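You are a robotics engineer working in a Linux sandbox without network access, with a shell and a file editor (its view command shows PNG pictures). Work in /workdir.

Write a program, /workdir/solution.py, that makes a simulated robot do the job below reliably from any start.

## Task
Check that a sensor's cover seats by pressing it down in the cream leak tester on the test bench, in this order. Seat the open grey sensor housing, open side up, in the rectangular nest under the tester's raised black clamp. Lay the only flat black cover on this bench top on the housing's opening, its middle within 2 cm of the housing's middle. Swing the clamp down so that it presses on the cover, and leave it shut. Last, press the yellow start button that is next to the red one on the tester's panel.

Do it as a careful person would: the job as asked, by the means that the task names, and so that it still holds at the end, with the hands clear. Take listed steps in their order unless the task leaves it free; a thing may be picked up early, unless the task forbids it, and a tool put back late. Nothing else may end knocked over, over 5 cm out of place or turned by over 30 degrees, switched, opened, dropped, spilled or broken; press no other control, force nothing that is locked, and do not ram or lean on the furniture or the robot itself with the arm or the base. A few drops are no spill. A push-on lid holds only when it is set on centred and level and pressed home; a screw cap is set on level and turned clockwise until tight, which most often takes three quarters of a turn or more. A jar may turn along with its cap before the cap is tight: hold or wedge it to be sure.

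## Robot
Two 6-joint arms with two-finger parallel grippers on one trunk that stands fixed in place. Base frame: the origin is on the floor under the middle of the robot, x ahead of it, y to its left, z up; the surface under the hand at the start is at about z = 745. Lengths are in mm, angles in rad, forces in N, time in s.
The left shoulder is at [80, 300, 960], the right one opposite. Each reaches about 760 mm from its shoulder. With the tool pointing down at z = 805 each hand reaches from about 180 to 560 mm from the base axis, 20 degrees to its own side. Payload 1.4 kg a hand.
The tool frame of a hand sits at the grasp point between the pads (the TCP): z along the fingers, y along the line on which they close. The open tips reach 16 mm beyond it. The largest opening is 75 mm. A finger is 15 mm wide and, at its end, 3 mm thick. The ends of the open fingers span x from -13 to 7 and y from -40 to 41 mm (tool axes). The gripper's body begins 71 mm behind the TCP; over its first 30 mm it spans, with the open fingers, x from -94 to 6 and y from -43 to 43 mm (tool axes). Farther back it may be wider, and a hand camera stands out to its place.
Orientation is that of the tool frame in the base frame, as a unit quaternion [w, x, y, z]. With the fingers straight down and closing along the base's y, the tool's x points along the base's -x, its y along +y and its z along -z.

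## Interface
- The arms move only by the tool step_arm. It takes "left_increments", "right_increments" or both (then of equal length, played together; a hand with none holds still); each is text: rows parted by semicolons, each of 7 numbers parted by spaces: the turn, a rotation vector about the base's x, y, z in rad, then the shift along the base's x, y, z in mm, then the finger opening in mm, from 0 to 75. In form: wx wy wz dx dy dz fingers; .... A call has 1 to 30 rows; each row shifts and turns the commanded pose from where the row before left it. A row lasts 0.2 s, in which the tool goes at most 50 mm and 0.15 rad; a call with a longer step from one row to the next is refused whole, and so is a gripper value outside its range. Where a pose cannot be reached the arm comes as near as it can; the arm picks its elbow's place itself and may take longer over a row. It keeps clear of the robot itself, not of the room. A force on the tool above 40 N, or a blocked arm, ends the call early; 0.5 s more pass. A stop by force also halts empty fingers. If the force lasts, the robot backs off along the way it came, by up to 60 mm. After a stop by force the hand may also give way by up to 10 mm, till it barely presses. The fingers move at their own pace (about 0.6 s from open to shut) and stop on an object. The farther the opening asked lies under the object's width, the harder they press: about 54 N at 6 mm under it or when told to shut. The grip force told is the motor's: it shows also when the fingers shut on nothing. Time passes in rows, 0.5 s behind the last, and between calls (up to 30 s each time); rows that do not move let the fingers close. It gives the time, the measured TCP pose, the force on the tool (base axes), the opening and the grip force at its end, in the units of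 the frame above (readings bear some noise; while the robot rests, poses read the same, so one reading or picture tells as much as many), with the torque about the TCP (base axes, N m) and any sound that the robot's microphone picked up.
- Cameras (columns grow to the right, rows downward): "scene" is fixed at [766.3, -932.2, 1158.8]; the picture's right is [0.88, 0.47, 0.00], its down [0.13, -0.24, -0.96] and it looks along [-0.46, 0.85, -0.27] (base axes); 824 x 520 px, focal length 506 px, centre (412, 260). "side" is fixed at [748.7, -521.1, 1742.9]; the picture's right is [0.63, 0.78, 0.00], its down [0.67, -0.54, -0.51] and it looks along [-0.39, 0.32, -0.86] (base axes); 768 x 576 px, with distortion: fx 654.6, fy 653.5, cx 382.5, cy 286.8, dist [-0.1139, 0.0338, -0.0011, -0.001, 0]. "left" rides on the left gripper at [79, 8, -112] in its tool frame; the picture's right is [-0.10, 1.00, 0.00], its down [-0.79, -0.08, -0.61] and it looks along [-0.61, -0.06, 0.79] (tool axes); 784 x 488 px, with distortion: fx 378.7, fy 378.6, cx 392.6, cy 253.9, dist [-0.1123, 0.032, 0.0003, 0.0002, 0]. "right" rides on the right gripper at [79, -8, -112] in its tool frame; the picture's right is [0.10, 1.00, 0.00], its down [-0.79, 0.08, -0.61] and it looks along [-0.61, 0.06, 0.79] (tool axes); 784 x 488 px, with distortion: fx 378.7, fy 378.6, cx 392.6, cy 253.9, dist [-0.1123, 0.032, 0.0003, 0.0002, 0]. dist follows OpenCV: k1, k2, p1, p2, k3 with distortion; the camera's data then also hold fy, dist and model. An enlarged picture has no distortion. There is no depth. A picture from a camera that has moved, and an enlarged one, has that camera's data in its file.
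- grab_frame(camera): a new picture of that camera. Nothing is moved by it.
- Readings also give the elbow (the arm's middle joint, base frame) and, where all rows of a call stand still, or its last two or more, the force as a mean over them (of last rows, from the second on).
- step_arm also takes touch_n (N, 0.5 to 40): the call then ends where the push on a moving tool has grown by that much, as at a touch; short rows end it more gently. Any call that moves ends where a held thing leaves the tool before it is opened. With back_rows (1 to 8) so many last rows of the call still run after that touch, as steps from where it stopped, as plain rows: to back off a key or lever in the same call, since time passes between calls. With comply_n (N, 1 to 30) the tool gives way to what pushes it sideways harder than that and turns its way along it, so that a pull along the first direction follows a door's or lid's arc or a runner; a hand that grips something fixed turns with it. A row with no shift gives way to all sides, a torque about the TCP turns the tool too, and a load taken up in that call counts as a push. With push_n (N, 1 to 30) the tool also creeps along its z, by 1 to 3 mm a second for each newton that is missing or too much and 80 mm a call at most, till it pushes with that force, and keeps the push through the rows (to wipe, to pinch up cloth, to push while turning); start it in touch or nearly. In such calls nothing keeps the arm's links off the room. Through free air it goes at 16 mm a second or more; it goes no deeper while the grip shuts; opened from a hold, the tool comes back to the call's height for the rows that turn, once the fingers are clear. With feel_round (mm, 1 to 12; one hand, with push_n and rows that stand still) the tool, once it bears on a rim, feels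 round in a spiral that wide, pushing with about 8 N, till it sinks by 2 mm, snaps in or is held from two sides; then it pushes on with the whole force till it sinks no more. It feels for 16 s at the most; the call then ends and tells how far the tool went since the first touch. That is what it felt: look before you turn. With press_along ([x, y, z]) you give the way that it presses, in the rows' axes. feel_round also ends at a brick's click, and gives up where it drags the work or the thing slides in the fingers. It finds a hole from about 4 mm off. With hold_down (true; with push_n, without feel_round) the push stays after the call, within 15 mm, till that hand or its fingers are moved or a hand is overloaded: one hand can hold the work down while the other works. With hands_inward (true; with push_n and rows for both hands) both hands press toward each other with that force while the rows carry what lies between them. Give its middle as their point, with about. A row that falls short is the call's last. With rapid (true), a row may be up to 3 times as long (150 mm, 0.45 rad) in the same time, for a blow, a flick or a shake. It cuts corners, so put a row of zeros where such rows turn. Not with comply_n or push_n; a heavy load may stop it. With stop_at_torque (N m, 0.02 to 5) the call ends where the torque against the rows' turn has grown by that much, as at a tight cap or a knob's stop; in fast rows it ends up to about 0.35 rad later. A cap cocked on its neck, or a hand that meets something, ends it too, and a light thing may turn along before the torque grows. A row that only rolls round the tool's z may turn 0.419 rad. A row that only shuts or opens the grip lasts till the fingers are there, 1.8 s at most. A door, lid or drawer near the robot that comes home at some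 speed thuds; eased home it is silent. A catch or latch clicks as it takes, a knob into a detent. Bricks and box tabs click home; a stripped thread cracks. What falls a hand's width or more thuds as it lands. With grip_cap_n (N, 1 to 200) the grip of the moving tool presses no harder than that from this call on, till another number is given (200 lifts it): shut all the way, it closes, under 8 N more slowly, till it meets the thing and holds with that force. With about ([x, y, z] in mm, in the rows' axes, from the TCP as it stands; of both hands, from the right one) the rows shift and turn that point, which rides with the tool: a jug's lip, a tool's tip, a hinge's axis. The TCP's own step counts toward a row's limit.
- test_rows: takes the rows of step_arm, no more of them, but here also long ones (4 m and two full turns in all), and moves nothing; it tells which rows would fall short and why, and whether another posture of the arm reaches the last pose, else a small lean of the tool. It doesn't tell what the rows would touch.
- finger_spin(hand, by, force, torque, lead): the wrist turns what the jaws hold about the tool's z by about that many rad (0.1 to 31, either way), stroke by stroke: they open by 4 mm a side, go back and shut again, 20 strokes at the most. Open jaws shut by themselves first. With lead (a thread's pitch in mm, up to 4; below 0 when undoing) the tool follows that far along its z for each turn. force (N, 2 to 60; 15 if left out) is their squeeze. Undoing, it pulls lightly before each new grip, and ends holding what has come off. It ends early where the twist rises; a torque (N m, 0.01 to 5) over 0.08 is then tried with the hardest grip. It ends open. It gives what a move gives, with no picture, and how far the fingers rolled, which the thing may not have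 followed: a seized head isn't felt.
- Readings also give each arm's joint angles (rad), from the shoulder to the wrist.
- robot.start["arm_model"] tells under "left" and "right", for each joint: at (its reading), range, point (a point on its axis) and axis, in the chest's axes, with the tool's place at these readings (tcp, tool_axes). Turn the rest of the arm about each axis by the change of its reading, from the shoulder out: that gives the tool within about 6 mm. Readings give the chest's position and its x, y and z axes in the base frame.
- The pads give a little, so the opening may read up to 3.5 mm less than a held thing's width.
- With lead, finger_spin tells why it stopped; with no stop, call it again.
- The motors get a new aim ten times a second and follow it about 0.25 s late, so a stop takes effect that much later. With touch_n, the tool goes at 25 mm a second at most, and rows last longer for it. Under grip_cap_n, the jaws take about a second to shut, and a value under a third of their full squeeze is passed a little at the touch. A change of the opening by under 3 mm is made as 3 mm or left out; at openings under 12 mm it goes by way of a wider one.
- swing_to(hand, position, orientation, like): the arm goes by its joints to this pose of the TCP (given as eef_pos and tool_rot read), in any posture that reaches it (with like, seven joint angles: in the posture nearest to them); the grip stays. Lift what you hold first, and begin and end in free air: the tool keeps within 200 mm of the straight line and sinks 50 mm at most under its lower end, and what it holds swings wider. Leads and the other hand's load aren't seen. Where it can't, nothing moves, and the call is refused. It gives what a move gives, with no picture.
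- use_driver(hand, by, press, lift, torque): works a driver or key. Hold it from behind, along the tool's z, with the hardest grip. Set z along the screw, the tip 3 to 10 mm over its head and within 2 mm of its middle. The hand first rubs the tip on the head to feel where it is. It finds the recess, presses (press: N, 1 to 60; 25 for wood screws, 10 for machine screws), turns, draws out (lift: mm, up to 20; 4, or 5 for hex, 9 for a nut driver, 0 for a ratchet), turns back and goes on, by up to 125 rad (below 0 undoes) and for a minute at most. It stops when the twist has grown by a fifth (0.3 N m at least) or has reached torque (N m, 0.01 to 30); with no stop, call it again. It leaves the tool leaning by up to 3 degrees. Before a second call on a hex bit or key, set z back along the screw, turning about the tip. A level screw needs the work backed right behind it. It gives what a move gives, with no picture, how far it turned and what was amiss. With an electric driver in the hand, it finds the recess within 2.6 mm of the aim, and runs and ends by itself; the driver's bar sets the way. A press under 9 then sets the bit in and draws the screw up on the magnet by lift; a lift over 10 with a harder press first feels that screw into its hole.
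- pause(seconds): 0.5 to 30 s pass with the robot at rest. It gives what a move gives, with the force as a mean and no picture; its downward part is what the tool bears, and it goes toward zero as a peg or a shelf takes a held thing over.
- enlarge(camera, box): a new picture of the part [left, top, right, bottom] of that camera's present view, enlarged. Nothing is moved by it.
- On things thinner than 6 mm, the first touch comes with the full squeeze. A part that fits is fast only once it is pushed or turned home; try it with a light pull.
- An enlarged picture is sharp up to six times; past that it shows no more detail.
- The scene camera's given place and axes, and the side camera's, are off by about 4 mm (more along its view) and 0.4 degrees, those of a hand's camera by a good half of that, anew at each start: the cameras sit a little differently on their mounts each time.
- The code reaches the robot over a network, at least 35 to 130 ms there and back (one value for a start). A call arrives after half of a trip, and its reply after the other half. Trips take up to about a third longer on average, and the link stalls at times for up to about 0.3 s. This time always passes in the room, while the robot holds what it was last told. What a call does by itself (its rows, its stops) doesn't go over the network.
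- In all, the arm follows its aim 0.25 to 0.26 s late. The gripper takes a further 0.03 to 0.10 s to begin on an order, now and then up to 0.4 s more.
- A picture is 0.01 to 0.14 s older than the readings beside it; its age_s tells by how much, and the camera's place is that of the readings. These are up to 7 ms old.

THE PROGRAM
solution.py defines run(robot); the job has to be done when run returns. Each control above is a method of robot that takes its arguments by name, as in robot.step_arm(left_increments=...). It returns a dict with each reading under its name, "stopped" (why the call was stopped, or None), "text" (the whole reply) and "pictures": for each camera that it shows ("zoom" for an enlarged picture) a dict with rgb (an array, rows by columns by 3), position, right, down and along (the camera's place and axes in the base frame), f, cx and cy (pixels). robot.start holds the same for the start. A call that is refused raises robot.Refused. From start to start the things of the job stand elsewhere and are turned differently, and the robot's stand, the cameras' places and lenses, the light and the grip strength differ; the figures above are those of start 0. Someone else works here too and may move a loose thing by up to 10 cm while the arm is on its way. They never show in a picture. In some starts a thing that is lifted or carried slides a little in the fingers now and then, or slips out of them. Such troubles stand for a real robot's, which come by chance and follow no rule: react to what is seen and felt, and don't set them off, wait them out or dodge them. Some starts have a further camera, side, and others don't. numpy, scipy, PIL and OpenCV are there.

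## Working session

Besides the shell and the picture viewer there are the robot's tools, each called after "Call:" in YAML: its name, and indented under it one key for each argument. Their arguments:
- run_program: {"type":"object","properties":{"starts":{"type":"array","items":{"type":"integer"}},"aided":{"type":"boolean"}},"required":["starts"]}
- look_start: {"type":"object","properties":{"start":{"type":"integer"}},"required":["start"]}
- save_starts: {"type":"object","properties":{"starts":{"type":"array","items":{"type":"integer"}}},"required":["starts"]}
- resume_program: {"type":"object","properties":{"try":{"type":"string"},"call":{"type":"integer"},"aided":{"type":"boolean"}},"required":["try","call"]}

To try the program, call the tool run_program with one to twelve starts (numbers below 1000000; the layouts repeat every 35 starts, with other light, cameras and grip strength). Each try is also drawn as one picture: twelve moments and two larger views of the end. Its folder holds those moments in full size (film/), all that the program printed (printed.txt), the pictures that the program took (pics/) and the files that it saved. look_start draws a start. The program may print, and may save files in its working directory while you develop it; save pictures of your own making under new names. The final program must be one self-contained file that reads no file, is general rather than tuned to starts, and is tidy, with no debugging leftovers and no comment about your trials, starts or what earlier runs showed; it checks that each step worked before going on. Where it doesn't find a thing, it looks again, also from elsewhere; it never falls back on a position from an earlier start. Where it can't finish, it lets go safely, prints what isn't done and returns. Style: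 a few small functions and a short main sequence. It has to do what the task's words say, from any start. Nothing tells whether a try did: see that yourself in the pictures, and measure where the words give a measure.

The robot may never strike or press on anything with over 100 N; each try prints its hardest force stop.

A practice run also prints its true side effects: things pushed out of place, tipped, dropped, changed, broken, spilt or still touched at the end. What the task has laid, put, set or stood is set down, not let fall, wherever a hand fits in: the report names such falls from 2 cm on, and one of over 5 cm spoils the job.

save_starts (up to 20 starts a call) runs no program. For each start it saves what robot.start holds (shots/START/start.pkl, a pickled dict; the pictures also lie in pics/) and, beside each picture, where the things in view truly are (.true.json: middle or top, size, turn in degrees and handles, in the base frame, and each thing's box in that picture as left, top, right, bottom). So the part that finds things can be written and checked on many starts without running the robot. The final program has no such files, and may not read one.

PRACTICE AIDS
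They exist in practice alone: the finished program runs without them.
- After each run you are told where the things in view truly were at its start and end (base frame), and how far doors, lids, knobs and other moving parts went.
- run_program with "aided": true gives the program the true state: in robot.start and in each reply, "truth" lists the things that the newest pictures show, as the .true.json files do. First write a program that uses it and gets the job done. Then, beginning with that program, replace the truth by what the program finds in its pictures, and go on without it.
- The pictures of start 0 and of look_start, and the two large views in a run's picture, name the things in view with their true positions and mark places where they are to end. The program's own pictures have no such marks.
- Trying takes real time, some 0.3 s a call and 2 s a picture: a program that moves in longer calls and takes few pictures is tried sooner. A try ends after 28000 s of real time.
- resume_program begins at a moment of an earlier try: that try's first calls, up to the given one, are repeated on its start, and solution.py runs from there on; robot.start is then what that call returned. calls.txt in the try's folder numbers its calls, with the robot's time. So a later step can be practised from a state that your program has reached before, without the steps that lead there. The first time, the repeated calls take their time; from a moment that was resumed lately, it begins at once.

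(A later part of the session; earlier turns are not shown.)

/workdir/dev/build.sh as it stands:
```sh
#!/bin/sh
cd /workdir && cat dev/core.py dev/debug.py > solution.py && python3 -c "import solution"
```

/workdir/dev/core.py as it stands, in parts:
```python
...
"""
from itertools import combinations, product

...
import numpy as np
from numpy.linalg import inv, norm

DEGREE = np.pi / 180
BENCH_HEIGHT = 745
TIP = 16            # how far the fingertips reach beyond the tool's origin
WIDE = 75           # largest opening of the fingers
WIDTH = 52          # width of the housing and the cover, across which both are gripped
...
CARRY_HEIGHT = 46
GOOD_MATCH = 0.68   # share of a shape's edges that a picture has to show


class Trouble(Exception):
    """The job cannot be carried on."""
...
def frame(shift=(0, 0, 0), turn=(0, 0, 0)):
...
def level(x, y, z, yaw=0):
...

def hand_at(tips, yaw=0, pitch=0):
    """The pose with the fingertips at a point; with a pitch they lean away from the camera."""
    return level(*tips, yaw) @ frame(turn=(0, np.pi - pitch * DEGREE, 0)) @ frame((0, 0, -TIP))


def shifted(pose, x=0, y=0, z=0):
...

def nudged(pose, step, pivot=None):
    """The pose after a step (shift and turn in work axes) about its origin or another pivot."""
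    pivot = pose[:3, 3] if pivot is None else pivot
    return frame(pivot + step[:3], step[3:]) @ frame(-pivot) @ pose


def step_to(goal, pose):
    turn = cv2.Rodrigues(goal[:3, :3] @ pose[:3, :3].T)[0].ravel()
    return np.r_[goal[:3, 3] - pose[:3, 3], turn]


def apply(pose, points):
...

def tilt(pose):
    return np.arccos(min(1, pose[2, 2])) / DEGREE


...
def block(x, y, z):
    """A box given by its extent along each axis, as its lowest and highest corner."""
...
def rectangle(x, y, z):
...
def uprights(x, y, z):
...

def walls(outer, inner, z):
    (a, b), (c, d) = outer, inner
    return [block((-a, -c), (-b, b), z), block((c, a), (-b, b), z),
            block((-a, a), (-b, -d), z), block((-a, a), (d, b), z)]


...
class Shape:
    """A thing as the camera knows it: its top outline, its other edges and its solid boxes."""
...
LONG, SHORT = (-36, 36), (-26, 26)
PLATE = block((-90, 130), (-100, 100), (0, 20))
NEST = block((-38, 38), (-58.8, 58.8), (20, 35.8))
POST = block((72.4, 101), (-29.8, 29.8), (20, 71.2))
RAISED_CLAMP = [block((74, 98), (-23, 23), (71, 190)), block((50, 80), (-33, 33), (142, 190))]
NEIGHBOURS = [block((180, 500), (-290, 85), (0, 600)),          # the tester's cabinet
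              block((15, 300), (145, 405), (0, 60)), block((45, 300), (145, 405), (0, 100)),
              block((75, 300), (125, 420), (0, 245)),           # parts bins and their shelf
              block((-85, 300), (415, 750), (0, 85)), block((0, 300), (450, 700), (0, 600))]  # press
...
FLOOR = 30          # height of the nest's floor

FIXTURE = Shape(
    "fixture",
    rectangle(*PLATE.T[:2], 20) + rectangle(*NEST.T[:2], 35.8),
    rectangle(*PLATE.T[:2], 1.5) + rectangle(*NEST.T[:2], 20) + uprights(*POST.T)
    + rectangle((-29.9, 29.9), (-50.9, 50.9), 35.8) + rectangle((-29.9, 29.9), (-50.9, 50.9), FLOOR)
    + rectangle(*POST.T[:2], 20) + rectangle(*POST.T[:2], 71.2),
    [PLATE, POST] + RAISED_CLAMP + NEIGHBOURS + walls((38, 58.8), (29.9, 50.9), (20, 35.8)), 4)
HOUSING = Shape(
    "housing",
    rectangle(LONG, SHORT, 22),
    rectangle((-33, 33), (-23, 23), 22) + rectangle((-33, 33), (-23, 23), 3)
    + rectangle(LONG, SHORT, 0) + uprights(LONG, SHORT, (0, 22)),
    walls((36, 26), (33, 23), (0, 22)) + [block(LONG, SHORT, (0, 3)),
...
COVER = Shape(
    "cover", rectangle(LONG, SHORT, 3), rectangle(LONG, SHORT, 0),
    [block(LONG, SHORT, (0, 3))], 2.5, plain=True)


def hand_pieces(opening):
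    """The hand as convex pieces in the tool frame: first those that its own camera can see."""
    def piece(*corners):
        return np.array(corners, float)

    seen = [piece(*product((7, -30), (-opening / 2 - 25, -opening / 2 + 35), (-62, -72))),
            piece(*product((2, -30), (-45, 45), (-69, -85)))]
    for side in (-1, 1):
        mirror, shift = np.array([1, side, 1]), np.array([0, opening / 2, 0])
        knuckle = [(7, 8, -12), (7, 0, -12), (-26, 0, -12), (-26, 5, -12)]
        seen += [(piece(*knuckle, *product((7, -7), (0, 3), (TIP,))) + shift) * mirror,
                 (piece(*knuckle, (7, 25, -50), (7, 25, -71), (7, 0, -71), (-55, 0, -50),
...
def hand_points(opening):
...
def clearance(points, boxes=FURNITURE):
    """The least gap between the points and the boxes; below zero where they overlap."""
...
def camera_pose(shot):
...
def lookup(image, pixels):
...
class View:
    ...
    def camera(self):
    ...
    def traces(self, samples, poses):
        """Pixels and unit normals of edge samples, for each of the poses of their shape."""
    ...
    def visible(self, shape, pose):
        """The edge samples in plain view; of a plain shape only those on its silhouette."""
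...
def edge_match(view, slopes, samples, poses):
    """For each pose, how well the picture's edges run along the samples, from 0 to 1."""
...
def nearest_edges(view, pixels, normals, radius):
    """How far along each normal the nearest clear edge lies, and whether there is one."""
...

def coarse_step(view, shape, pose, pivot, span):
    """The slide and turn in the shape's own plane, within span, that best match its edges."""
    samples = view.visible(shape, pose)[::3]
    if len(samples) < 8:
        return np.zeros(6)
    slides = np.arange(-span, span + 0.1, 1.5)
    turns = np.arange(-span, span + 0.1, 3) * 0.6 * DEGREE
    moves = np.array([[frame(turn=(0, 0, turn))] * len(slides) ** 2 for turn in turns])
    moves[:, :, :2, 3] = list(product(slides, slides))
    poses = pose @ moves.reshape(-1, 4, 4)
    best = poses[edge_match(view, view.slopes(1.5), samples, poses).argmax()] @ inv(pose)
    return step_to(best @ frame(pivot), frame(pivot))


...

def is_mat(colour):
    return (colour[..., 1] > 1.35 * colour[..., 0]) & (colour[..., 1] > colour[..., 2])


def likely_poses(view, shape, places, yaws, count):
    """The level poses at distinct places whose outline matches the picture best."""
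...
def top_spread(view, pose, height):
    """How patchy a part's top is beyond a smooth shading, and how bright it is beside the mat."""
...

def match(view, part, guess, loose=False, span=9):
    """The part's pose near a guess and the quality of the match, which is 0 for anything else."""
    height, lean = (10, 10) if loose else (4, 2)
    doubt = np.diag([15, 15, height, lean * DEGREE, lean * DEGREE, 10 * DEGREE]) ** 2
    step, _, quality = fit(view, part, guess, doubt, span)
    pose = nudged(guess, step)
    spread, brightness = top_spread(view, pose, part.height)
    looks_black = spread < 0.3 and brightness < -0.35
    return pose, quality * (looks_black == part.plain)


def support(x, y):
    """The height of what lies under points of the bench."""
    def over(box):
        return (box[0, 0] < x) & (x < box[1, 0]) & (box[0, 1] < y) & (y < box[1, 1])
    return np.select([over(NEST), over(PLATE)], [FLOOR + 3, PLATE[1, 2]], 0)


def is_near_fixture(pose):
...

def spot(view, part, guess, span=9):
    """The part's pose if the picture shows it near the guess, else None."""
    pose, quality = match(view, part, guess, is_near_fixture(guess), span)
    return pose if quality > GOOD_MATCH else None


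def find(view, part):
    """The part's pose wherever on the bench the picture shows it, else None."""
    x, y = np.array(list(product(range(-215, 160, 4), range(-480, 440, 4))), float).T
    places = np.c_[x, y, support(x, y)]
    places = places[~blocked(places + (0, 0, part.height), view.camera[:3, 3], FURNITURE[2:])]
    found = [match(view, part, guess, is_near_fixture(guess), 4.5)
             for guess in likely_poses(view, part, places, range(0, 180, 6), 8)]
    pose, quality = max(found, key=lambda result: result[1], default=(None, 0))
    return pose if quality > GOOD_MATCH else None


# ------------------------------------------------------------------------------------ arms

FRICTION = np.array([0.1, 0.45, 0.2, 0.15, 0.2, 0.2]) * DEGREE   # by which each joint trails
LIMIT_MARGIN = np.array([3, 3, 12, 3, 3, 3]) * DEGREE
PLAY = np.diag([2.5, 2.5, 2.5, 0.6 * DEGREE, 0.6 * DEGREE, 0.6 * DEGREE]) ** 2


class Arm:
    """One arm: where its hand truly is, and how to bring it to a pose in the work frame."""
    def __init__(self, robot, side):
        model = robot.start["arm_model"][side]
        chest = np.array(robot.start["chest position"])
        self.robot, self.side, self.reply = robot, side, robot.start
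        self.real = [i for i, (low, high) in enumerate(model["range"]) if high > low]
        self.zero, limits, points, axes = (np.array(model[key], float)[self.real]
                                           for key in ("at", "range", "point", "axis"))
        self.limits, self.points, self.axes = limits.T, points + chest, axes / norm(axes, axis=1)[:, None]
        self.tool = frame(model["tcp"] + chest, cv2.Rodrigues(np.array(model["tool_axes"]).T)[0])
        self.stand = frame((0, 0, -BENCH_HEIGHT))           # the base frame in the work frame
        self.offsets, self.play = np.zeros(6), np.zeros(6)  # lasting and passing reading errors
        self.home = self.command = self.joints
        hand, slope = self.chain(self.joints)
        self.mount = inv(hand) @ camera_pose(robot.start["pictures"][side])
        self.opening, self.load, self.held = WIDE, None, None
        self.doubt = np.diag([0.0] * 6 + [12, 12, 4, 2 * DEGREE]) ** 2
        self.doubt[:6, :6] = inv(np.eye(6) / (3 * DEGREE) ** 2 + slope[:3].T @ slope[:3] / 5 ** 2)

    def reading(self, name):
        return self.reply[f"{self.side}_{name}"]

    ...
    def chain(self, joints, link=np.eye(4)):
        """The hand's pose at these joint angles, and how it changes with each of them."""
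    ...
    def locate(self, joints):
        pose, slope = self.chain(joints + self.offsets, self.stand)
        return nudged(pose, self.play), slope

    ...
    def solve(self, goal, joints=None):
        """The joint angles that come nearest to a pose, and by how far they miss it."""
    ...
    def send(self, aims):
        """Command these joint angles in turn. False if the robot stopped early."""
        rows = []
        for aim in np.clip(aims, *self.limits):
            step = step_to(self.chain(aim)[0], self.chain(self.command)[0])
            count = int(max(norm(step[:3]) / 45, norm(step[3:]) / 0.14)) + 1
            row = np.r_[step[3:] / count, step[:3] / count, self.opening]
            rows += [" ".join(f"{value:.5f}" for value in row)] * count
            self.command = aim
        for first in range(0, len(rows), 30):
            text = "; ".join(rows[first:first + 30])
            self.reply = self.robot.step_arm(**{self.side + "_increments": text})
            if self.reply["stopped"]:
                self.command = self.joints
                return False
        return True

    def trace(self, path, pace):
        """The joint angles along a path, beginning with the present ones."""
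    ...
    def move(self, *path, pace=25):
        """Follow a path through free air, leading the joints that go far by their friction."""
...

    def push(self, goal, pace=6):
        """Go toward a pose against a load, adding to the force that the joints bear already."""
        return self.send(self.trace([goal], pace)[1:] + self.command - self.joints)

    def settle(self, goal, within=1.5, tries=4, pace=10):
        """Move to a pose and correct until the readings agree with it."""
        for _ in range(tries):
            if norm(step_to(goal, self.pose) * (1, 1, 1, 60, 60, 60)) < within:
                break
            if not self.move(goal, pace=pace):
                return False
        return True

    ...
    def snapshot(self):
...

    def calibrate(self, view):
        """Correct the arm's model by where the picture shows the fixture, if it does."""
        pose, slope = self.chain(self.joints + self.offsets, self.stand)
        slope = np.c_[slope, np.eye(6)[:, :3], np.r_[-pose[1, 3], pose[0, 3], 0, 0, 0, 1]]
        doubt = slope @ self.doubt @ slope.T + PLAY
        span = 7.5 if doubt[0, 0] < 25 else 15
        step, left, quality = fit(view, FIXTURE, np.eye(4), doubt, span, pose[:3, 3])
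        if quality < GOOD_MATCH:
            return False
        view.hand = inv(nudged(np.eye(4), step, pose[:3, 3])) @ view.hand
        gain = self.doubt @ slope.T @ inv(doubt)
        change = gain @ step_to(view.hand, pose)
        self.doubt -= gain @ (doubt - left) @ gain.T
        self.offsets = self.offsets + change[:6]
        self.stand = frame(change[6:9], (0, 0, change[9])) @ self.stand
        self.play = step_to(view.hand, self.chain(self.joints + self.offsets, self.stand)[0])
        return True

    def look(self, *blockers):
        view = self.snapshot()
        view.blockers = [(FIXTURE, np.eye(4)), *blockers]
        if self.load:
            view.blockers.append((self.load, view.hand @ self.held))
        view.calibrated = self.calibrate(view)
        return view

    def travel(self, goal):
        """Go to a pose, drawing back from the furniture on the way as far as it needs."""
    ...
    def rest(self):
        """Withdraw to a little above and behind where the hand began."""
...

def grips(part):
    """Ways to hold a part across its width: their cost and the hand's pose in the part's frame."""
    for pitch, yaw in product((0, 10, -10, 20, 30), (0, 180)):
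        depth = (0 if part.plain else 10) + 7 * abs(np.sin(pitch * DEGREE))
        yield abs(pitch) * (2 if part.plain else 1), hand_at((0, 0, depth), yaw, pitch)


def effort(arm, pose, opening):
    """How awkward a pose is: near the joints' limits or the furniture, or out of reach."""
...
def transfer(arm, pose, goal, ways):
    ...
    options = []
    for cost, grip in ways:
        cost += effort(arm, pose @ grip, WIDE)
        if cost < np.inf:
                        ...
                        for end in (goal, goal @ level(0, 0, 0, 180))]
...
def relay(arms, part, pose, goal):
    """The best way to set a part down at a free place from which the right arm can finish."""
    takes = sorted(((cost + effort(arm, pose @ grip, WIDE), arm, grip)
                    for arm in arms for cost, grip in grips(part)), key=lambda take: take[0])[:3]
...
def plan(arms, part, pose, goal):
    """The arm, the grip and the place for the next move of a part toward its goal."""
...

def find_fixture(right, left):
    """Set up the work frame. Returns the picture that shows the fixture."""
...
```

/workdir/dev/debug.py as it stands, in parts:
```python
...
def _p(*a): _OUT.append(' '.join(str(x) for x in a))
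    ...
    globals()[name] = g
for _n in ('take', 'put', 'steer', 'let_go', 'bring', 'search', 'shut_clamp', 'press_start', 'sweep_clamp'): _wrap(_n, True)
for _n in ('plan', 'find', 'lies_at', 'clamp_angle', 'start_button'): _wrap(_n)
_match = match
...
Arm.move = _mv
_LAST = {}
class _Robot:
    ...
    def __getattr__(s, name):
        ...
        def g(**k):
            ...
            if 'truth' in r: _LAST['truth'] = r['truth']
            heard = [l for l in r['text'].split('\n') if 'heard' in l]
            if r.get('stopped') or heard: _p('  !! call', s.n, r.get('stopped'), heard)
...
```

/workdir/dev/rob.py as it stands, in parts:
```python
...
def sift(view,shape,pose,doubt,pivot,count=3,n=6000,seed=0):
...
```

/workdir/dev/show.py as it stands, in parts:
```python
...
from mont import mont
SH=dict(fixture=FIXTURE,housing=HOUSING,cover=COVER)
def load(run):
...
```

```bash
cd /workdir && cp dev/core.py dev/core_v1.py && python3 - <<'E'
s=open('dev/core.py').read()
def rep(a,b,cnt=1):
    global s
    assert s.count(a)>=1,a
    s=s.replace(a,b) if cnt==0 else s.replace(a,b,cnt)
def between(a,b,new):
    global s
    i=s.index(a); j=s.index(b,i) if b else len(s)
    s=s[:i]+new+s[j:]

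rep("from numpy.linalg import inv, norm\n","from numpy.linalg import inv, norm\nfrom scipy.spatial.transform import Rotation\n")
rep("BENCH_HEIGHT = 745\n","")
between("def nudged(","def step_to(",'''def nudged(pose, steps, pivot=None):
    """The pose after a step (shift and turn in work axes) about its origin or another pivot."""
    pivot = pose[:3, 3] if pivot is None else pivot
    moves = np.tile(np.eye(4), steps.shape[:-1] + (1, 1))
    moves[..., :3, :3] = Rotation.from_rotvec(steps[..., 3:]).as_matrix()
    moves[..., :3, 3] = pivot + steps[..., :3] - moves[..., :3, :3] @ pivot
    return moves @ pose


''')
rep('''def tilt(pose):
    return np.arccos(min(1, pose[2, 2])) / DEGREE
''','''def tips(hand):
    return apply(hand, np.array([0, 0, TIP]))


def tilt(pose):
    return np.arccos(min(1, pose[2, 2])) / DEGREE


def doubts(shift, turn):
    """The covariance of a step, from its spreads in mm and in degrees."""
    return np.diag(np.r_[np.ones(3) * shift, np.ones(3) * turn * DEGREE]) ** 2
''')
rep('''def hand_at(tips, yaw=0, pitch=0):
    """The pose with the fingertips at a point; with a pitch they lean away from the camera."""
    return level(*tips, yaw)''','''def hand_at(point, yaw=0, pitch=0):
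    """The pose with the fingertips at a point; with a pitch they lean away from the camera."""
    return level(*point, yaw)''')
rep('''def walls(outer''','''def box_edges(box):
    x, y, z = box.T
    return rectangle(x, y, z[0]) + rectangle(x, y, z[1]) + uprights(x, y, z)


def walls(outer''')
between("PLATE = block(","RAISED_CLAMP",'''PLATE = block((-91, 128.5), (-100, 100), (0, 22))
NEST = block((-38.1, 38.1), (-59.4, 59.4), (22, 36.2))
RECESS = (-30.2, 30.2), (-52, 52)
POST = block((71.6, 99.4), (-30, 30), (22, 73))
''')
between("FIXTURE = Shape(","HOUSING = Shape(",'''FIXTURE = Shape(
    "fixture",
    rectangle(*PLATE.T[:2], 22) + rectangle(*NEST.T[:2], 36.2),
    rectangle(*PLATE.T[:2], 2.2) + rectangle(*NEST.T[:2], 22) + box_edges(POST)
    + rectangle(*RECESS, 36.2) + rectangle(*RECESS, FLOOR),
    [PLATE, POST] + RAISED_CLAMP + NEIGHBOURS + walls((38.1, 59.4), (30.2, 52), (22, 36.2)), 4)
''')
rep('''    [block(LONG, SHORT, (0, 3))], 2.5, plain=True)
''','''    [block(LONG, SHORT, (0, 3))], 2.5, plain=True)

PAD = block((-106, -65), (-32, 32), (-26, -3.6))    # these three as seen from the clamp's hinge
LEVER = block((-104, 0), (-22, 22), (-4, 5))
HANDLE = block((-102, -88), (-7.5, 7.5), (5, 44))
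CLAMP = Shape("clamp", box_edges(PAD), box_edges(LEVER) + box_edges(HANDLE),
              [PAD, LEVER, HANDLE], 3, plain=True)
RAISED = 85
PANEL = 178         # x of the buttons' faces


def clamp_at(angle):
    return frame((85, 0, 81), (0, angle * DEGREE, 0))
''')
between("def coarse_step(","def is_mat(",'''def sift(view, samples, pose, doubt, pivot):
    """Try many steps from a pose at random; returns the few that match the picture best."""
    samples = samples[np.linspace(0, len(samples) - 1, 100).astype(int)]
    random = np.random.default_rng(0)

    def draw(count):
        return random.multivariate_normal(np.zeros(6), doubt, count)

    def score(steps, blur):
        return edge_match(view, view.slopes(blur), samples, nudged(pose, steps, pivot))

    steps = draw(6000) * random.choice((0.5, 1, 2), (6000, 1))
    steps = steps[np.argsort(-score(steps, 4))[:24]]
    for blur, size in ((3, 0.3), (3, 0.2), (2, 0.12), (2, 0.07)):
        trials = steps[:, None] + np.r_[np.zeros((1, 6)), draw(79) * size]
        scores = score(trials.reshape(-1, 6), blur).reshape(len(steps), -1)
        steps = trials[np.arange(len(steps)), scores.argmax(axis=1)]
    return steps[np.argsort(-scores.max(axis=1))[:3]]


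def refine(view, shape, pose, doubt, pivot, step):
    """Draw a shape's edges onto the nearest edges in the picture, beginning with a step."""
    prior = inv(4 * doubt)
    for radius in (6, 4, 3, 2, 2):
        now = nudged(pose, step, pivot)
        samples = view.visible(shape, now)
        if len(samples) < LEAST_SEEN * len(shape.edges):
            return step, doubt, 0.0
        pixels, normals = view.traces(samples, now)
        away, found = nearest_edges(view, pixels, normals, radius)
        points = apply(now, samples[:, 0].astype(float))
        moves = list(np.eye(3)) + [np.cross(axis, points - pivot - step[:3]) for axis in np.eye(3)]
        flows = [view.pixels(points + move * 1e-3) - view.pixels(points) for move in moves]
        slope, change = (np.array(flows) * normals).sum(axis=2).T * 1e3, np.zeros(6)
        for _ in range(5):
            weight = found / (1 + ((away - slope @ change) / (radius / 4)) ** 2) / 1.5 ** 2
            firmness = slope.T @ (weight[:, None] * slope) + prior
            change = np.linalg.solve(firmness, slope.T @ (weight * away) - prior @ step)
        step = step + change
    share = (found & (abs(away - slope @ change) < 1)).mean()
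    return step, inv(firmness), share - 0.01 * step @ prior @ step


def fit(view, shape, pose, doubt, pivot=None):
    """Fit a shape near a pose that is known up to the covariance doubt.

    Returns the fitted pose, its covariance and the share of its edges that were found.
    """
    pivot = pose[:3, 3] if pivot is None else pivot
    samples = view.visible(shape, pose)
    if len(samples) < LEAST_SEEN * len(shape.edges) / 2:
        return pose, doubt, 0.0
    fits = [refine(view, shape, pose, doubt, pivot, step)
            for step in (np.zeros(6), *sift(view, samples, pose, doubt, pivot))]
    step, left, quality = max(fits, key=lambda result: result[2])
    return nudged(pose, step, pivot), left, quality


''')
rep("GOOD_MATCH = 0.68   # share of a shape's edges that a picture has to show\n","LEAST_SEEN = 0.18   # share of a shape's edges that has to be in view\nGOOD_MATCH = 0.68   # share of those that the picture has to show\n")
between("def match(","def support(",'''def match(view, part, guess, loose):
    """The part's pose near a guess and the quality of the match, which is 0 for anything else."""
    doubt = doubts(7, 7) if loose else doubts((8, 8, 3), np.array([1, 1, 6]))
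    pose, _, quality = fit(view, part, guess, doubt)
    spread, brightness = top_spread(view, pose, part.height)
    looks_black = spread < 0.3 and brightness < -0.35
    return pose, quality * (looks_black == part.plain)


''')
rep('''def spot(view, part, guess, span=9):''','''def spot(view, part, guess):''')
rep("match(view, part, guess, is_near_fixture(guess), span)","match(view, part, guess, is_near_fixture(guess))")
rep("match(view, part, guess, is_near_fixture(guess), 4.5)","match(view, part, guess, is_near_fixture(guess))")
rep('''# ------------------------------------------------------------------------------------ arms
''','''def clamp_angle(view):
    """The angle at which the clamp's silhouette matches the picture best."""
    slopes = view.slopes(1.5)

    def score(angle):
        samples = view.visible(CLAMP, clamp_at(angle))
        return edge_match(view, slopes, samples, clamp_at(angle)) if len(samples) > 30 else 0
    return max(np.arange(0, RAISED + 1, 1.0), key=score)


def buttons(view, mask):
    """The places on the panel of the round patches in a mask that have a button's size."""
    y, z = np.meshgrid(np.arange(-150, 100), np.arange(170, 340))
    places = np.dstack([np.full(y.shape, PANEL), y, z]).astype(float)
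    pixels = view.pixels(places)
    patches = (lookup(mask.astype(np.float32), pixels) * lookup(view.free, pixels) > 0.5)
    count, labels = cv2.connectedComponents(patches.astype(np.uint8))
    spots = [places[labels == label] for label in range(1, count)]
    return [spot.mean(axis=0) for spot in spots
            if len(spot) > 150 and (np.ptp(spot, axis=0)[1:] < 36).all()]


def start_button(view):
    """The middle of the yellow button that is next to a red one, else None."""
    r, g, b = np.moveaxis(view.colour, 2, 0)
    reds = buttons(view, (r > 1.9 * g) & (r > 50))
    yellows = buttons(view, (b < 0.5 * g) & (0.55 * r < g) & (g < 1.15 * r) & (r > 50))
    return next((yellow for yellow in yellows for red in reds
                 if norm(yellow - red) < 90 and abs(yellow[2] - red[2]) < 15), None)


# ------------------------------------------------------------------------------------ arms
''')
rep("LIMIT_MARGIN = np.array([3, 3, 12, 3, 3, 3]) * DEGREE\nPLAY = np.diag([2.5, 2.5, 2.5, 0.6 * DEGREE, 0.6 * DEGREE, 0.6 * DEGREE]) ** 2\n",
'''STIFFNESS = np.array([80, 80, 80, 10, 10, 10]) * 1000.0          # of each joint, in N mm per rad
LIMIT_MARGIN = np.array([3, 3, 26, 3, 3, 3]) * DEGREE
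MISREADING = np.array([0.5, 0.7, 1, 3, 2, 2.5]) * DEGREE         # spread of each joint's offset
PLAY = doubts(2, 0.5)
''')
between("        self.stand = frame((0, 0, -BENCH","    def reading(",'''        self.stand = frame((-520, 150, -745))               # the base frame in the work frame
        self.offsets, self.play = np.zeros(6), np.zeros(6)  # lasting and passing reading errors
        self.doubt = np.diag(np.r_[MISREADING, 200, 200, 4, 1.5 * DEGREE]) ** 2
        self.home = self.command = self.joints
        hand, slope = self.chain(self.joints)
        self.anchor = slope[:3]     # at the start the hand's place is read well despite the offsets
        self.mount = inv(hand) @ camera_pose(robot.start["pictures"][side])
        self.opening, self.load, self.held, self.surveyed = WIDE, None, None, False

''')
rep("pose, slope = self.chain(joints + self.offsets, self.stand)\n        return nudged","link = self.stand @ frame(-self.anchor @ self.offsets)\n        pose, slope = self.chain(joints + self.offsets, link)\n        return nudged")
rep('''            if self.reply["stopped"]:
                self.command = self.joints
                return False
        return True
''','''            if self.reply["stopped"] or "out of reach" in self.reply["text"]:
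                self.halt()
                return False
        return True

    def halt(self):
        """Command the very pose that the arm is in, so that the command is known again."""
        self.command = self.joints
        with suppress(self.robot.Refused):
            self.reply = self.robot.swing_to(
                hand=self.side, position=self.reading("eef_pos"),
                orientation=self.reading("tool_rot"), like=self.reading("joint angles"))
''')
rep("from itertools","from contextlib import suppress\nfrom itertools")
between("    def push(","    def settle(",'''    def push(self, *path, force=(0, 0, 0), pace=8):
        """Follow a path against a load, adding to the force that the joints bear already."""
        joints = self.trace(path, pace)[1:]
        strain = self.locate(joints[-1])[1][:3].T @ force / STIFFNESS
        ramp = np.linspace(0, 1, len(joints) + 1)[1:, None]
        return self.send(joints + self.command - self.joints + ramp * strain)

''')
between("    def calibrate(","    def look(",'''    def calibrate(self, view):
        """Correct the arm's model by where the picture shows the fixture, if it does."""
        fixture, noise, quality = fit(view, FIXTURE, np.eye(4), doubts(4, 1), view.hand[:3, 3])
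        if quality < GOOD_MATCH:
            return False
        seen, self.play = inv(fixture) @ view.hand, np.zeros(6)
        pose, slope = self.locate(self.joints)
        slope[:3] -= self.anchor
        slope = np.c_[slope, np.eye(6)[:, :3], np.r_[-pose[1, 3], pose[0, 3], 0, 0, 0, 1]]
        weights, miss = inv(slope @ self.doubt @ slope.T + PLAY + noise), step_to(seen, pose)
        gain = self.doubt @ slope.T @ weights
        change, self.doubt = gain @ miss, self.doubt - gain @ slope @ self.doubt
        self.offsets = self.offsets + change[:6]
        self.stand = frame(change[6:9], (0, 0, change[9])) @ self.stand
        view.hand = nudged(seen, -noise @ weights @ miss)
        self.play = step_to(view.hand, self.pose)
        return True

''')
between("def find_fixture(",None,'''def survey(arm):
    """Find the fixture, which ties the arm to the work frame. Returns the picture that shows it."""
    places = np.array(list(product(range(-180, 180, 6), range(-350, 350, 6), [0])), float)
    y, yaw = (0, 0) if arm.side == "right" else (260, -30)
    for back, aside, z in ((220, 0, 270), (200, -50, 200), (220, -150, 270), (220, 100, 250)):
        arm.move(hand_at((-back, y + aside, z), yaw, 12))
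        view = arm.snapshot()
        view.blockers = [(FIXTURE, np.eye(4))]
        fits = [fit(view, FIXTURE, guess, doubts((8, 8, 15), 3))
                for guess in likely_poses(view, FIXTURE, places, np.arange(-15, 16, 2.5), 4)]
        fixture, _, quality = max(fits, key=lambda result: result[2], default=(None, None, 0))
        if quality > GOOD_MATCH:
            view.hand = inv(fixture) @ view.hand
            arm.surveyed = arm.calibrate(view)
        if arm.surveyed:
            return view
    raise Trouble("the tester's nest is not to be seen")


def ready(arms, arm):
    """Make room for an arm, and tie it to the work frame before its first use."""
    arms[arm is arms[0]].rest()
    if not arm.surveyed:
        survey(arm)


def search(arms, part, view, blockers):
    """Find a part, in a picture at hand or else from lookouts above the bench."""
    pose = find(view, part)
    right, left = arms
    lookouts = [(right, -220, -60, 270), (left, -230, 260, 270), (right, -220, -260, 270),
                (right, -170, 30, 170), (right, -230, -100, 150), (left, -270, 220, 170),
                (left, -170, 260, 200), (right, -130, -260, 200)]
    while pose is None and lookouts:
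        arm, *point = lookouts.pop(0)
        ready(arms, arm)
        arm.travel(hand_at(point, pitch=12))
        pose = find(arm.look(*blockers), part)
    if pose is None:
        raise Trouble(f"the {part.name} is not to be seen")
    return pose


def stand_off(arm, pose):
    """Poses that lead up from the given one, first back from anything that overhangs it."""
    points, rise = hand_points(arm.opening), np.clip(120 - tips(pose)[2], 0, 55)
    for back in (0, 30, 60, 90):
        low, high = shifted(pose, x=-back), shifted(pose, x=-back, z=rise)
        if clearance(apply(high, points)) > 12:
            break
    return low, high


def in_hand(arm, view):
    """Measure how the part lies in the fingers. False if it is no longer there."""
    if not WIDTH - 6 < arm.reading("gripper_width") < WIDTH + 4:
        return False
    pose, quality = match(view, arm.load, view.hand @ arm.held, True)
    if quality > GOOD_MATCH:
        arm.held = inv(view.hand) @ pose
    return True


def take(arm, part, pose, grip, blockers):
    """Grip a part, looking at it again at each stage of the way down."""
    def above():
        return shifted(pose @ grip, z=part.height + 8 - tips(grip)[2])

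    arm.opening = opening_at(pose)
    arm.travel(stand_off(arm, above())[1])
    pose = spot(arm.look(*blockers), part, pose)
    if pose is None:
        return False
    arm.move(stand_off(arm, above())[0], above(), pace=20)
    pose = spot(arm.look(*blockers), part, pose)
    if pose is None or not arm.settle(above(), 2):
        return False
    arm.settle(shifted(pose @ grip, z=-3 * part.plain), 1.5, 3, pace=8)
    view = arm.look(*blockers)
    pose = spot(view, part, pose)
    if pose is None or norm(step_to(pose @ grip, view.hand)[:3]) > 7:
        return False
    arm.grip(WIDTH - 12)
    arm.load, arm.held = part, inv(grip)
    arm.move(shifted(arm.pose, z=15), pace=8)
    return in_hand(arm, arm.look(*blockers))


def steer(arm, goal, within, blockers):
    """Bring the held part to a pose by sight, as near as it will go. False if it was lost."""
    for _ in range(4):
        arm.settle(goal @ inv(arm.held), 1.2, 3, pace=8)
        view = arm.look(*blockers)
        if not in_hand(arm, view):
            return False
        if norm(step_to(goal, view.hand @ arm.held) * (1, 1, 0.6, 20, 20, 50)) < within:
            break
    return True


def put(arm, goal, blockers):
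    """Carry the held part low over the bench to a goal and set it down there."""
    def hand(pose, height):
        return shifted(pose, z=height - pose[2, 3]) @ inv(arm.held)

    on_fixture = goal[2, 3] > 0
    entry, hover = shifted(goal, x=-75 * on_fixture), max(goal[2, 3], NEST[1, 2] * on_fixture) + 7
    arm.move(hand(arm.pose @ arm.held, max(CARRY_HEIGHT, (arm.pose @ arm.held)[2, 3])), pace=15)
    arm.travel(hand(entry, CARRY_HEIGHT))
    if not in_hand(arm, arm.look(*blockers)):
        return False
    arm.settle(hand(entry, hover + 3), 2.5)
    arm.move(hand(goal, hover + 3), pace=15)
    within = 2 if on_fixture else 6
    return (steer(arm, shifted(goal, z=hover - goal[2, 3]), within, blockers)
            and steer(arm, shifted(goal, z=-1 if on_fixture else -3), within, blockers))


def let_go(arm, part):
    """Open the fingers a little, lift them over the part and draw them back."""
    rise = part.height + 8 - tips(inv(arm.held))[2] if arm.load else 15
    if arm.load:
        arm.grip(WIDTH + 8)
    arm.load = None
    clear = shifted(arm.pose, z=rise)
    arm.settle(clear, 2, 3, pace=6)
    arm.move(*stand_off(arm, clear), pace=15)
    arm.grip(WIDE)


def lies_at(pose, goal):
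    """Whether a part lies flat at its goal, either way round."""
    away = pose[:3, 3] - goal[:3, 3]
    return (norm(away[:2]) < 6 and abs(away[2]) < 3 and tilt(pose) < 3.5
            and abs(pose[:3, 0] @ goal[:3, 1]) < np.sin(8 * DEGREE))


def bring(arms, part, goal, view, blockers):
    """Move a part to its goal, taking it up again as often as it needs. Returns where it lies."""
    for _ in range(8):
        pose = spot(view, part, goal)
        if pose is None:
            pose = search(arms, part, view, blockers)
        if lies_at(pose, goal):
            return pose
        arm, grip, place = plan(arms, part, pose, goal)
        ready(arms, arm)
        if take(arm, part, pose, grip, blockers):
            put(arm, place, blockers)
        let_go(arm, part)
        view = arm.look(*blockers)
    raise Trouble(f"the {part.name} would not stay in its place")


def hook(angle):
    """The pose in which the fingers, astride the clamp's handle, bear on its lever."""
    pitch = 15 + 30 * max(angle, 0) / RAISED
    lift = 16 * np.tan(max(0, pitch + angle - 90) * DEGREE)
    point = apply(clamp_at(angle), np.array([-88, 0, LEVER[1, 2] + lift]))
    return hand_at(point, 0, pitch) @ frame((-7, 0, 0))


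def hook_angle(arm):
    """The clamp's angle, judged by where the fingers are that bear on it."""
    return min(np.arange(-10, RAISED + 6, 0.5), key=lambda a: norm(tips(hook(a)) - tips(arm.pose)))


def press(arm, pose, way, most, reached):
    """Press along a way from a pose, harder step by step, until reached() or up to a force."""
    for _ in range(int(most / 4)):
        ahead = way * (way @ (tips(arm.pose) - tips(pose)))
        if reached() or not arm.push(shifted(pose, *ahead), force=4 * way):
            break


def swing_clamp(arm, angle):
    """Hook the fingers over the lever, swing it down, press it home and lift them off."""
    arm.opening = 28
    arm.move(shifted(hook(angle), x=8, z=45))
    arm.settle(shifted(hook(angle), x=8, z=25), 2)
    arm.move(shifted(hook(angle), x=6), pace=10)
    for _ in range(16):
        angle = hook_angle(arm)
        if angle < 12 or not arm.push(hook(angle - 7), hook(max(angle - 14, 6))):
            break
    press(arm, hook(0), np.array([0, 0, -1]), 32, lambda: False)
    arm.send([arm.joints])
    arm.move(shifted(arm.pose, x=-10, z=60), pace=15)


def shut_clamp(arm, blockers):
    lookout = hand_at((-130, 0, 180), 0, 35)
    arm.travel(lookout)
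    angle = clamp_angle(arm.look(*blockers))
    swing_clamp(arm, RAISED)
    arm.opening = WIDE
    arm.move(lookout)
    angle = clamp_angle(arm.look(*blockers, (CLAMP, clamp_at(0))))


def press_start(arm):
    arm.move(hand_at((PANEL - 110, -35, 260), 0, 88))
    button = start_button(arm.snapshot())
    arm.opening = 0
    arm.move(hand_at(button - (45, 0, 0), 0, 90))
    button = start_button(arm.snapshot())
    arm.settle(hand_at(button - (10, 0, 0), 0, 90))
    button = start_button(arm.snapshot())
    pose = hand_at(button, 0, 90)
    arm.move(pose, pace=5)
    press(arm, pose, np.array([1, 0, 0]), 28, lambda: False)
    arm.snapshot()
    arm.send([arm.joints])
    arm.move(shifted(pose, x=-110))
    arm.snapshot()


def run(robot):
    arms = right, left = Arm(robot, "right"), Arm(robot, "left")
    try:
        overview = survey(right)
        left.stand = right.stand
        housing = bring(arms, HOUSING, level(0, 0, FLOOR, 90), overview, [])
        bring(arms, COVER, housing @ level(0, 0, HOUSING.height), overview, [(HOUSING, housing)])
        shut_clamp(right, [(HOUSING, housing)])
        press_start(right)
    except (Trouble, robot.Refused) as trouble:
        print("Not done:", trouble)
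''')
rep('''def grips(part):''','''def opening_at(pose):
    """How wide the fingers may open round a part; there is little room under the clamp."""
    return WIDTH + 12 if is_near_fixture(pose) else WIDE


def grips(part):''')
rep("cost += effort(arm, pose @ grip, WIDE)","cost += effort(arm, pose @ grip, opening_at(pose))")
rep("(cost + effort(arm, pose @ grip, WIDE), arm, grip)","(cost + effort(arm, pose @ grip, opening_at(pose)), arm, grip)")
open('dev/core.py','w').write(s)

d=open('dev/debug.py').read()
d=d.replace("'sweep_clamp')","'swing_clamp', 'press', 'survey')").replace("'start_button')","'start_button', 'hook_angle')")
d=d.replace("_LAST = {}",'''_push = Arm.push
def _ps(self, *path, **k):
    r = _push(self, *path, **k); e = step_to(path[-1], self.pose)
    _p('     push', tips(self.pose), 'err', e[:3], e[3:] / DEGREE, 'F', np.round(self.reading('ft_force')), 'lag', (self.command - self.joints) / DEGREE, 't', self.reply['clock'])
    return r
Arm.push = _ps
_LAST = {}''').replace("if 'heard' in l]","if 'heard' in l or 'out of reach' in l]")
open('dev/debug.py','w').write(d)
E
sed -i 's/SH=dict(fixture=FIXTURE,/SH=dict(clamp=CLAMP,fixture=FIXTURE,/' dev/show.py
cat > dev/tclamp.py <<'E'


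def run(robot):
    arms = right, left = Arm(robot, "right"), Arm(robot, "left")
    survey(right)
    right.travel(hand_at((-100, 0, 90), -90, 0))
    right.look()
    shut_clamp(right, [])
    press_start(right)
E
cat dev/core.py dev/tclamp.py dev/debug.py > solution.py && python3 - <<'E'
import sys,pickle; sys.path.insert(0,'dev')
from core import *
np.set_printoptions(precision=0,suppress=True,linewidth=170)
st=pickle.load(open('shots/0/start.pkl','rb'))
a=Arm(type('R',(),dict(start=st)),'right')
for N in ((540,-100),(490,-200),(540,-200),(490,-100)):
    a.stand=frame((-N[0],-N[1],-745))
    for nm,p in (('look',hand_at((-130,0,180),0,35)),('pre',shifted(hook(85),8,0,45)),('85',hook(85)),('45',hook(45)),('0',hook(0)),('up',shifted(hook(0),-10,0,60)),('b0',hand_at((PANEL-110,-35,260),0,88)),('b',hand_at((178,-35,250),0,90))):
        q,m=a.solve(p); print(N,nm,q/DEGREE,'%.1f'%m,'gap %.0f'%clearance(apply(p,hand_points(28)),np.array(NEIGHBOURS)),tips(p))
E
```

```text
(540, -100) look [ 35.   9. 107.  34. 109.  30.] 0.0 gap 205 [-130.    0.  180.]
(540, -100) pre [ 22.  55.  33.  49. 105.  16.] 0.0 gap 66 [109.   0. 220.]
(540, -100) 85 [ 23.  49.  54.  34. 106.  16.] 0.0 gap 74 [101.   0. 175.]
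(540, -100) 45 [ 24.  46.  58.  47. 102.  21.] 0.0 gap 87 [ 32.   0. 150.]
(540, -100) 0 [23. 60. 43. 63. 96. 22.] 0.0 gap 82 [ 4.  0. 88.]
(540, -100) up [23. 59. 32. 75. 96. 22.] 0.0 gap 84 [ -6.   0. 148.]
(540, -100) b0 [ 24.  23. 116. -47. 114.   1.] 0.0 gap 112 [ 68. -35. 260.]
(540, -100) b [ 19.  44.  86. -40. 109.  -0.] 0.0 gap 2 [178. -35. 250.]
(490, -200) look [ 23. -12. 128.  31. 103.  19.] 0.0 gap 205 [-130.    0.  180.]
(490, -200) pre [13. 29. 78. 29. 99.  9.] 0.0 gap 66 [109.   0. 220.]
(490, -200) 85 [13. 29. 88. 19. 99.  9.] 0.0 gap 74 [101.   0. 175.]
(490, -200) 45 [14. 26. 91. 33. 97. 12.] 0.0 gap 87 [ 32.   0. 150.]
(490, -200) 0 [13. 38. 84. 44. 93. 13.] 0.0 gap 82 [ 4.  0. 88.]
(490, -200) up [13. 32. 78. 55. 93. 13.] 0.0 gap 84 [ -6.   0. 148.]
(490, -200) b0 [ 12.   8. 136. -52. 102.   0.] 0.0 gap 112 [ 68. -35. 260.]
(490, -200) b [  9.  30. 110. -50.  99.  -0.] 0.0 gap 2 [178. -35. 250.]
(540, -200) look [ 20.  -1. 120.  28. 101.  16.] 0.0 gap 205 [-130.    0.  180.]
(540, -200) pre [12. 42. 56. 37. 98.  8.] 0.0 gap 66 [109.   0. 220.]
(540, -200) 85 [12. 40. 70. 25. 98.  8.] 0.0 gap 74 [101.   0. 175.]
(540, -200) 45 [12. 37. 74. 39. 96. 11.] 0.0 gap 87 [ 32.   0. 150.]
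(540, -200) 0 [12. 50. 63. 53. 93. 11.] 0.0 gap 82 [ 4.  0. 88.]
(540, -200) up [12. 46. 57. 63. 93. 12.] 0.0 gap 84 [ -6.   0. 148.]
(540, -200) b0 [ 10.  17. 124. -49. 100.   0.] 0.0 gap 112 [ 68. -35. 260.]
(540, -200) b [  8.  39.  94. -44.  98.  -0.] 0.0 gap 2 [178. -35. 250.]
(490, -100) look [ 41.   1. 116.  35. 112.  35.] 0.0 gap 205 [-130.    0.  180.]
(490, -100) pre [ 24.  38.  63.  37. 107.  18.] 0.0 gap 66 [109.   0. 220.]
(490, -100) 85 [ 25.  37.  76.  26. 107.  18.] 0.0 gap 74 [101.   0. 175.]
(490, -100) 45 [ 26.  34.  78.  39. 103.  23.] 0.0 gap 87 [ 32.   0. 150.]
(490, -100) 0 [25. 46. 70. 51. 96. 24.] 0.0 gap 82 [ 4.  0. 88.]
(490, -100) up [26. 41. 64. 61. 96. 25.] 0.0 gap 84 [ -6.   0. 148.]
(490, -100) b0 [ 27.  15. 128. -50. 117.   1.] 0.0 gap 112 [ 68. -35. 260.]
(490, -100) b [ 21.  35. 102. -47. 111.  -0.] 0.0 gap 2 [178. -35. 250.]
```

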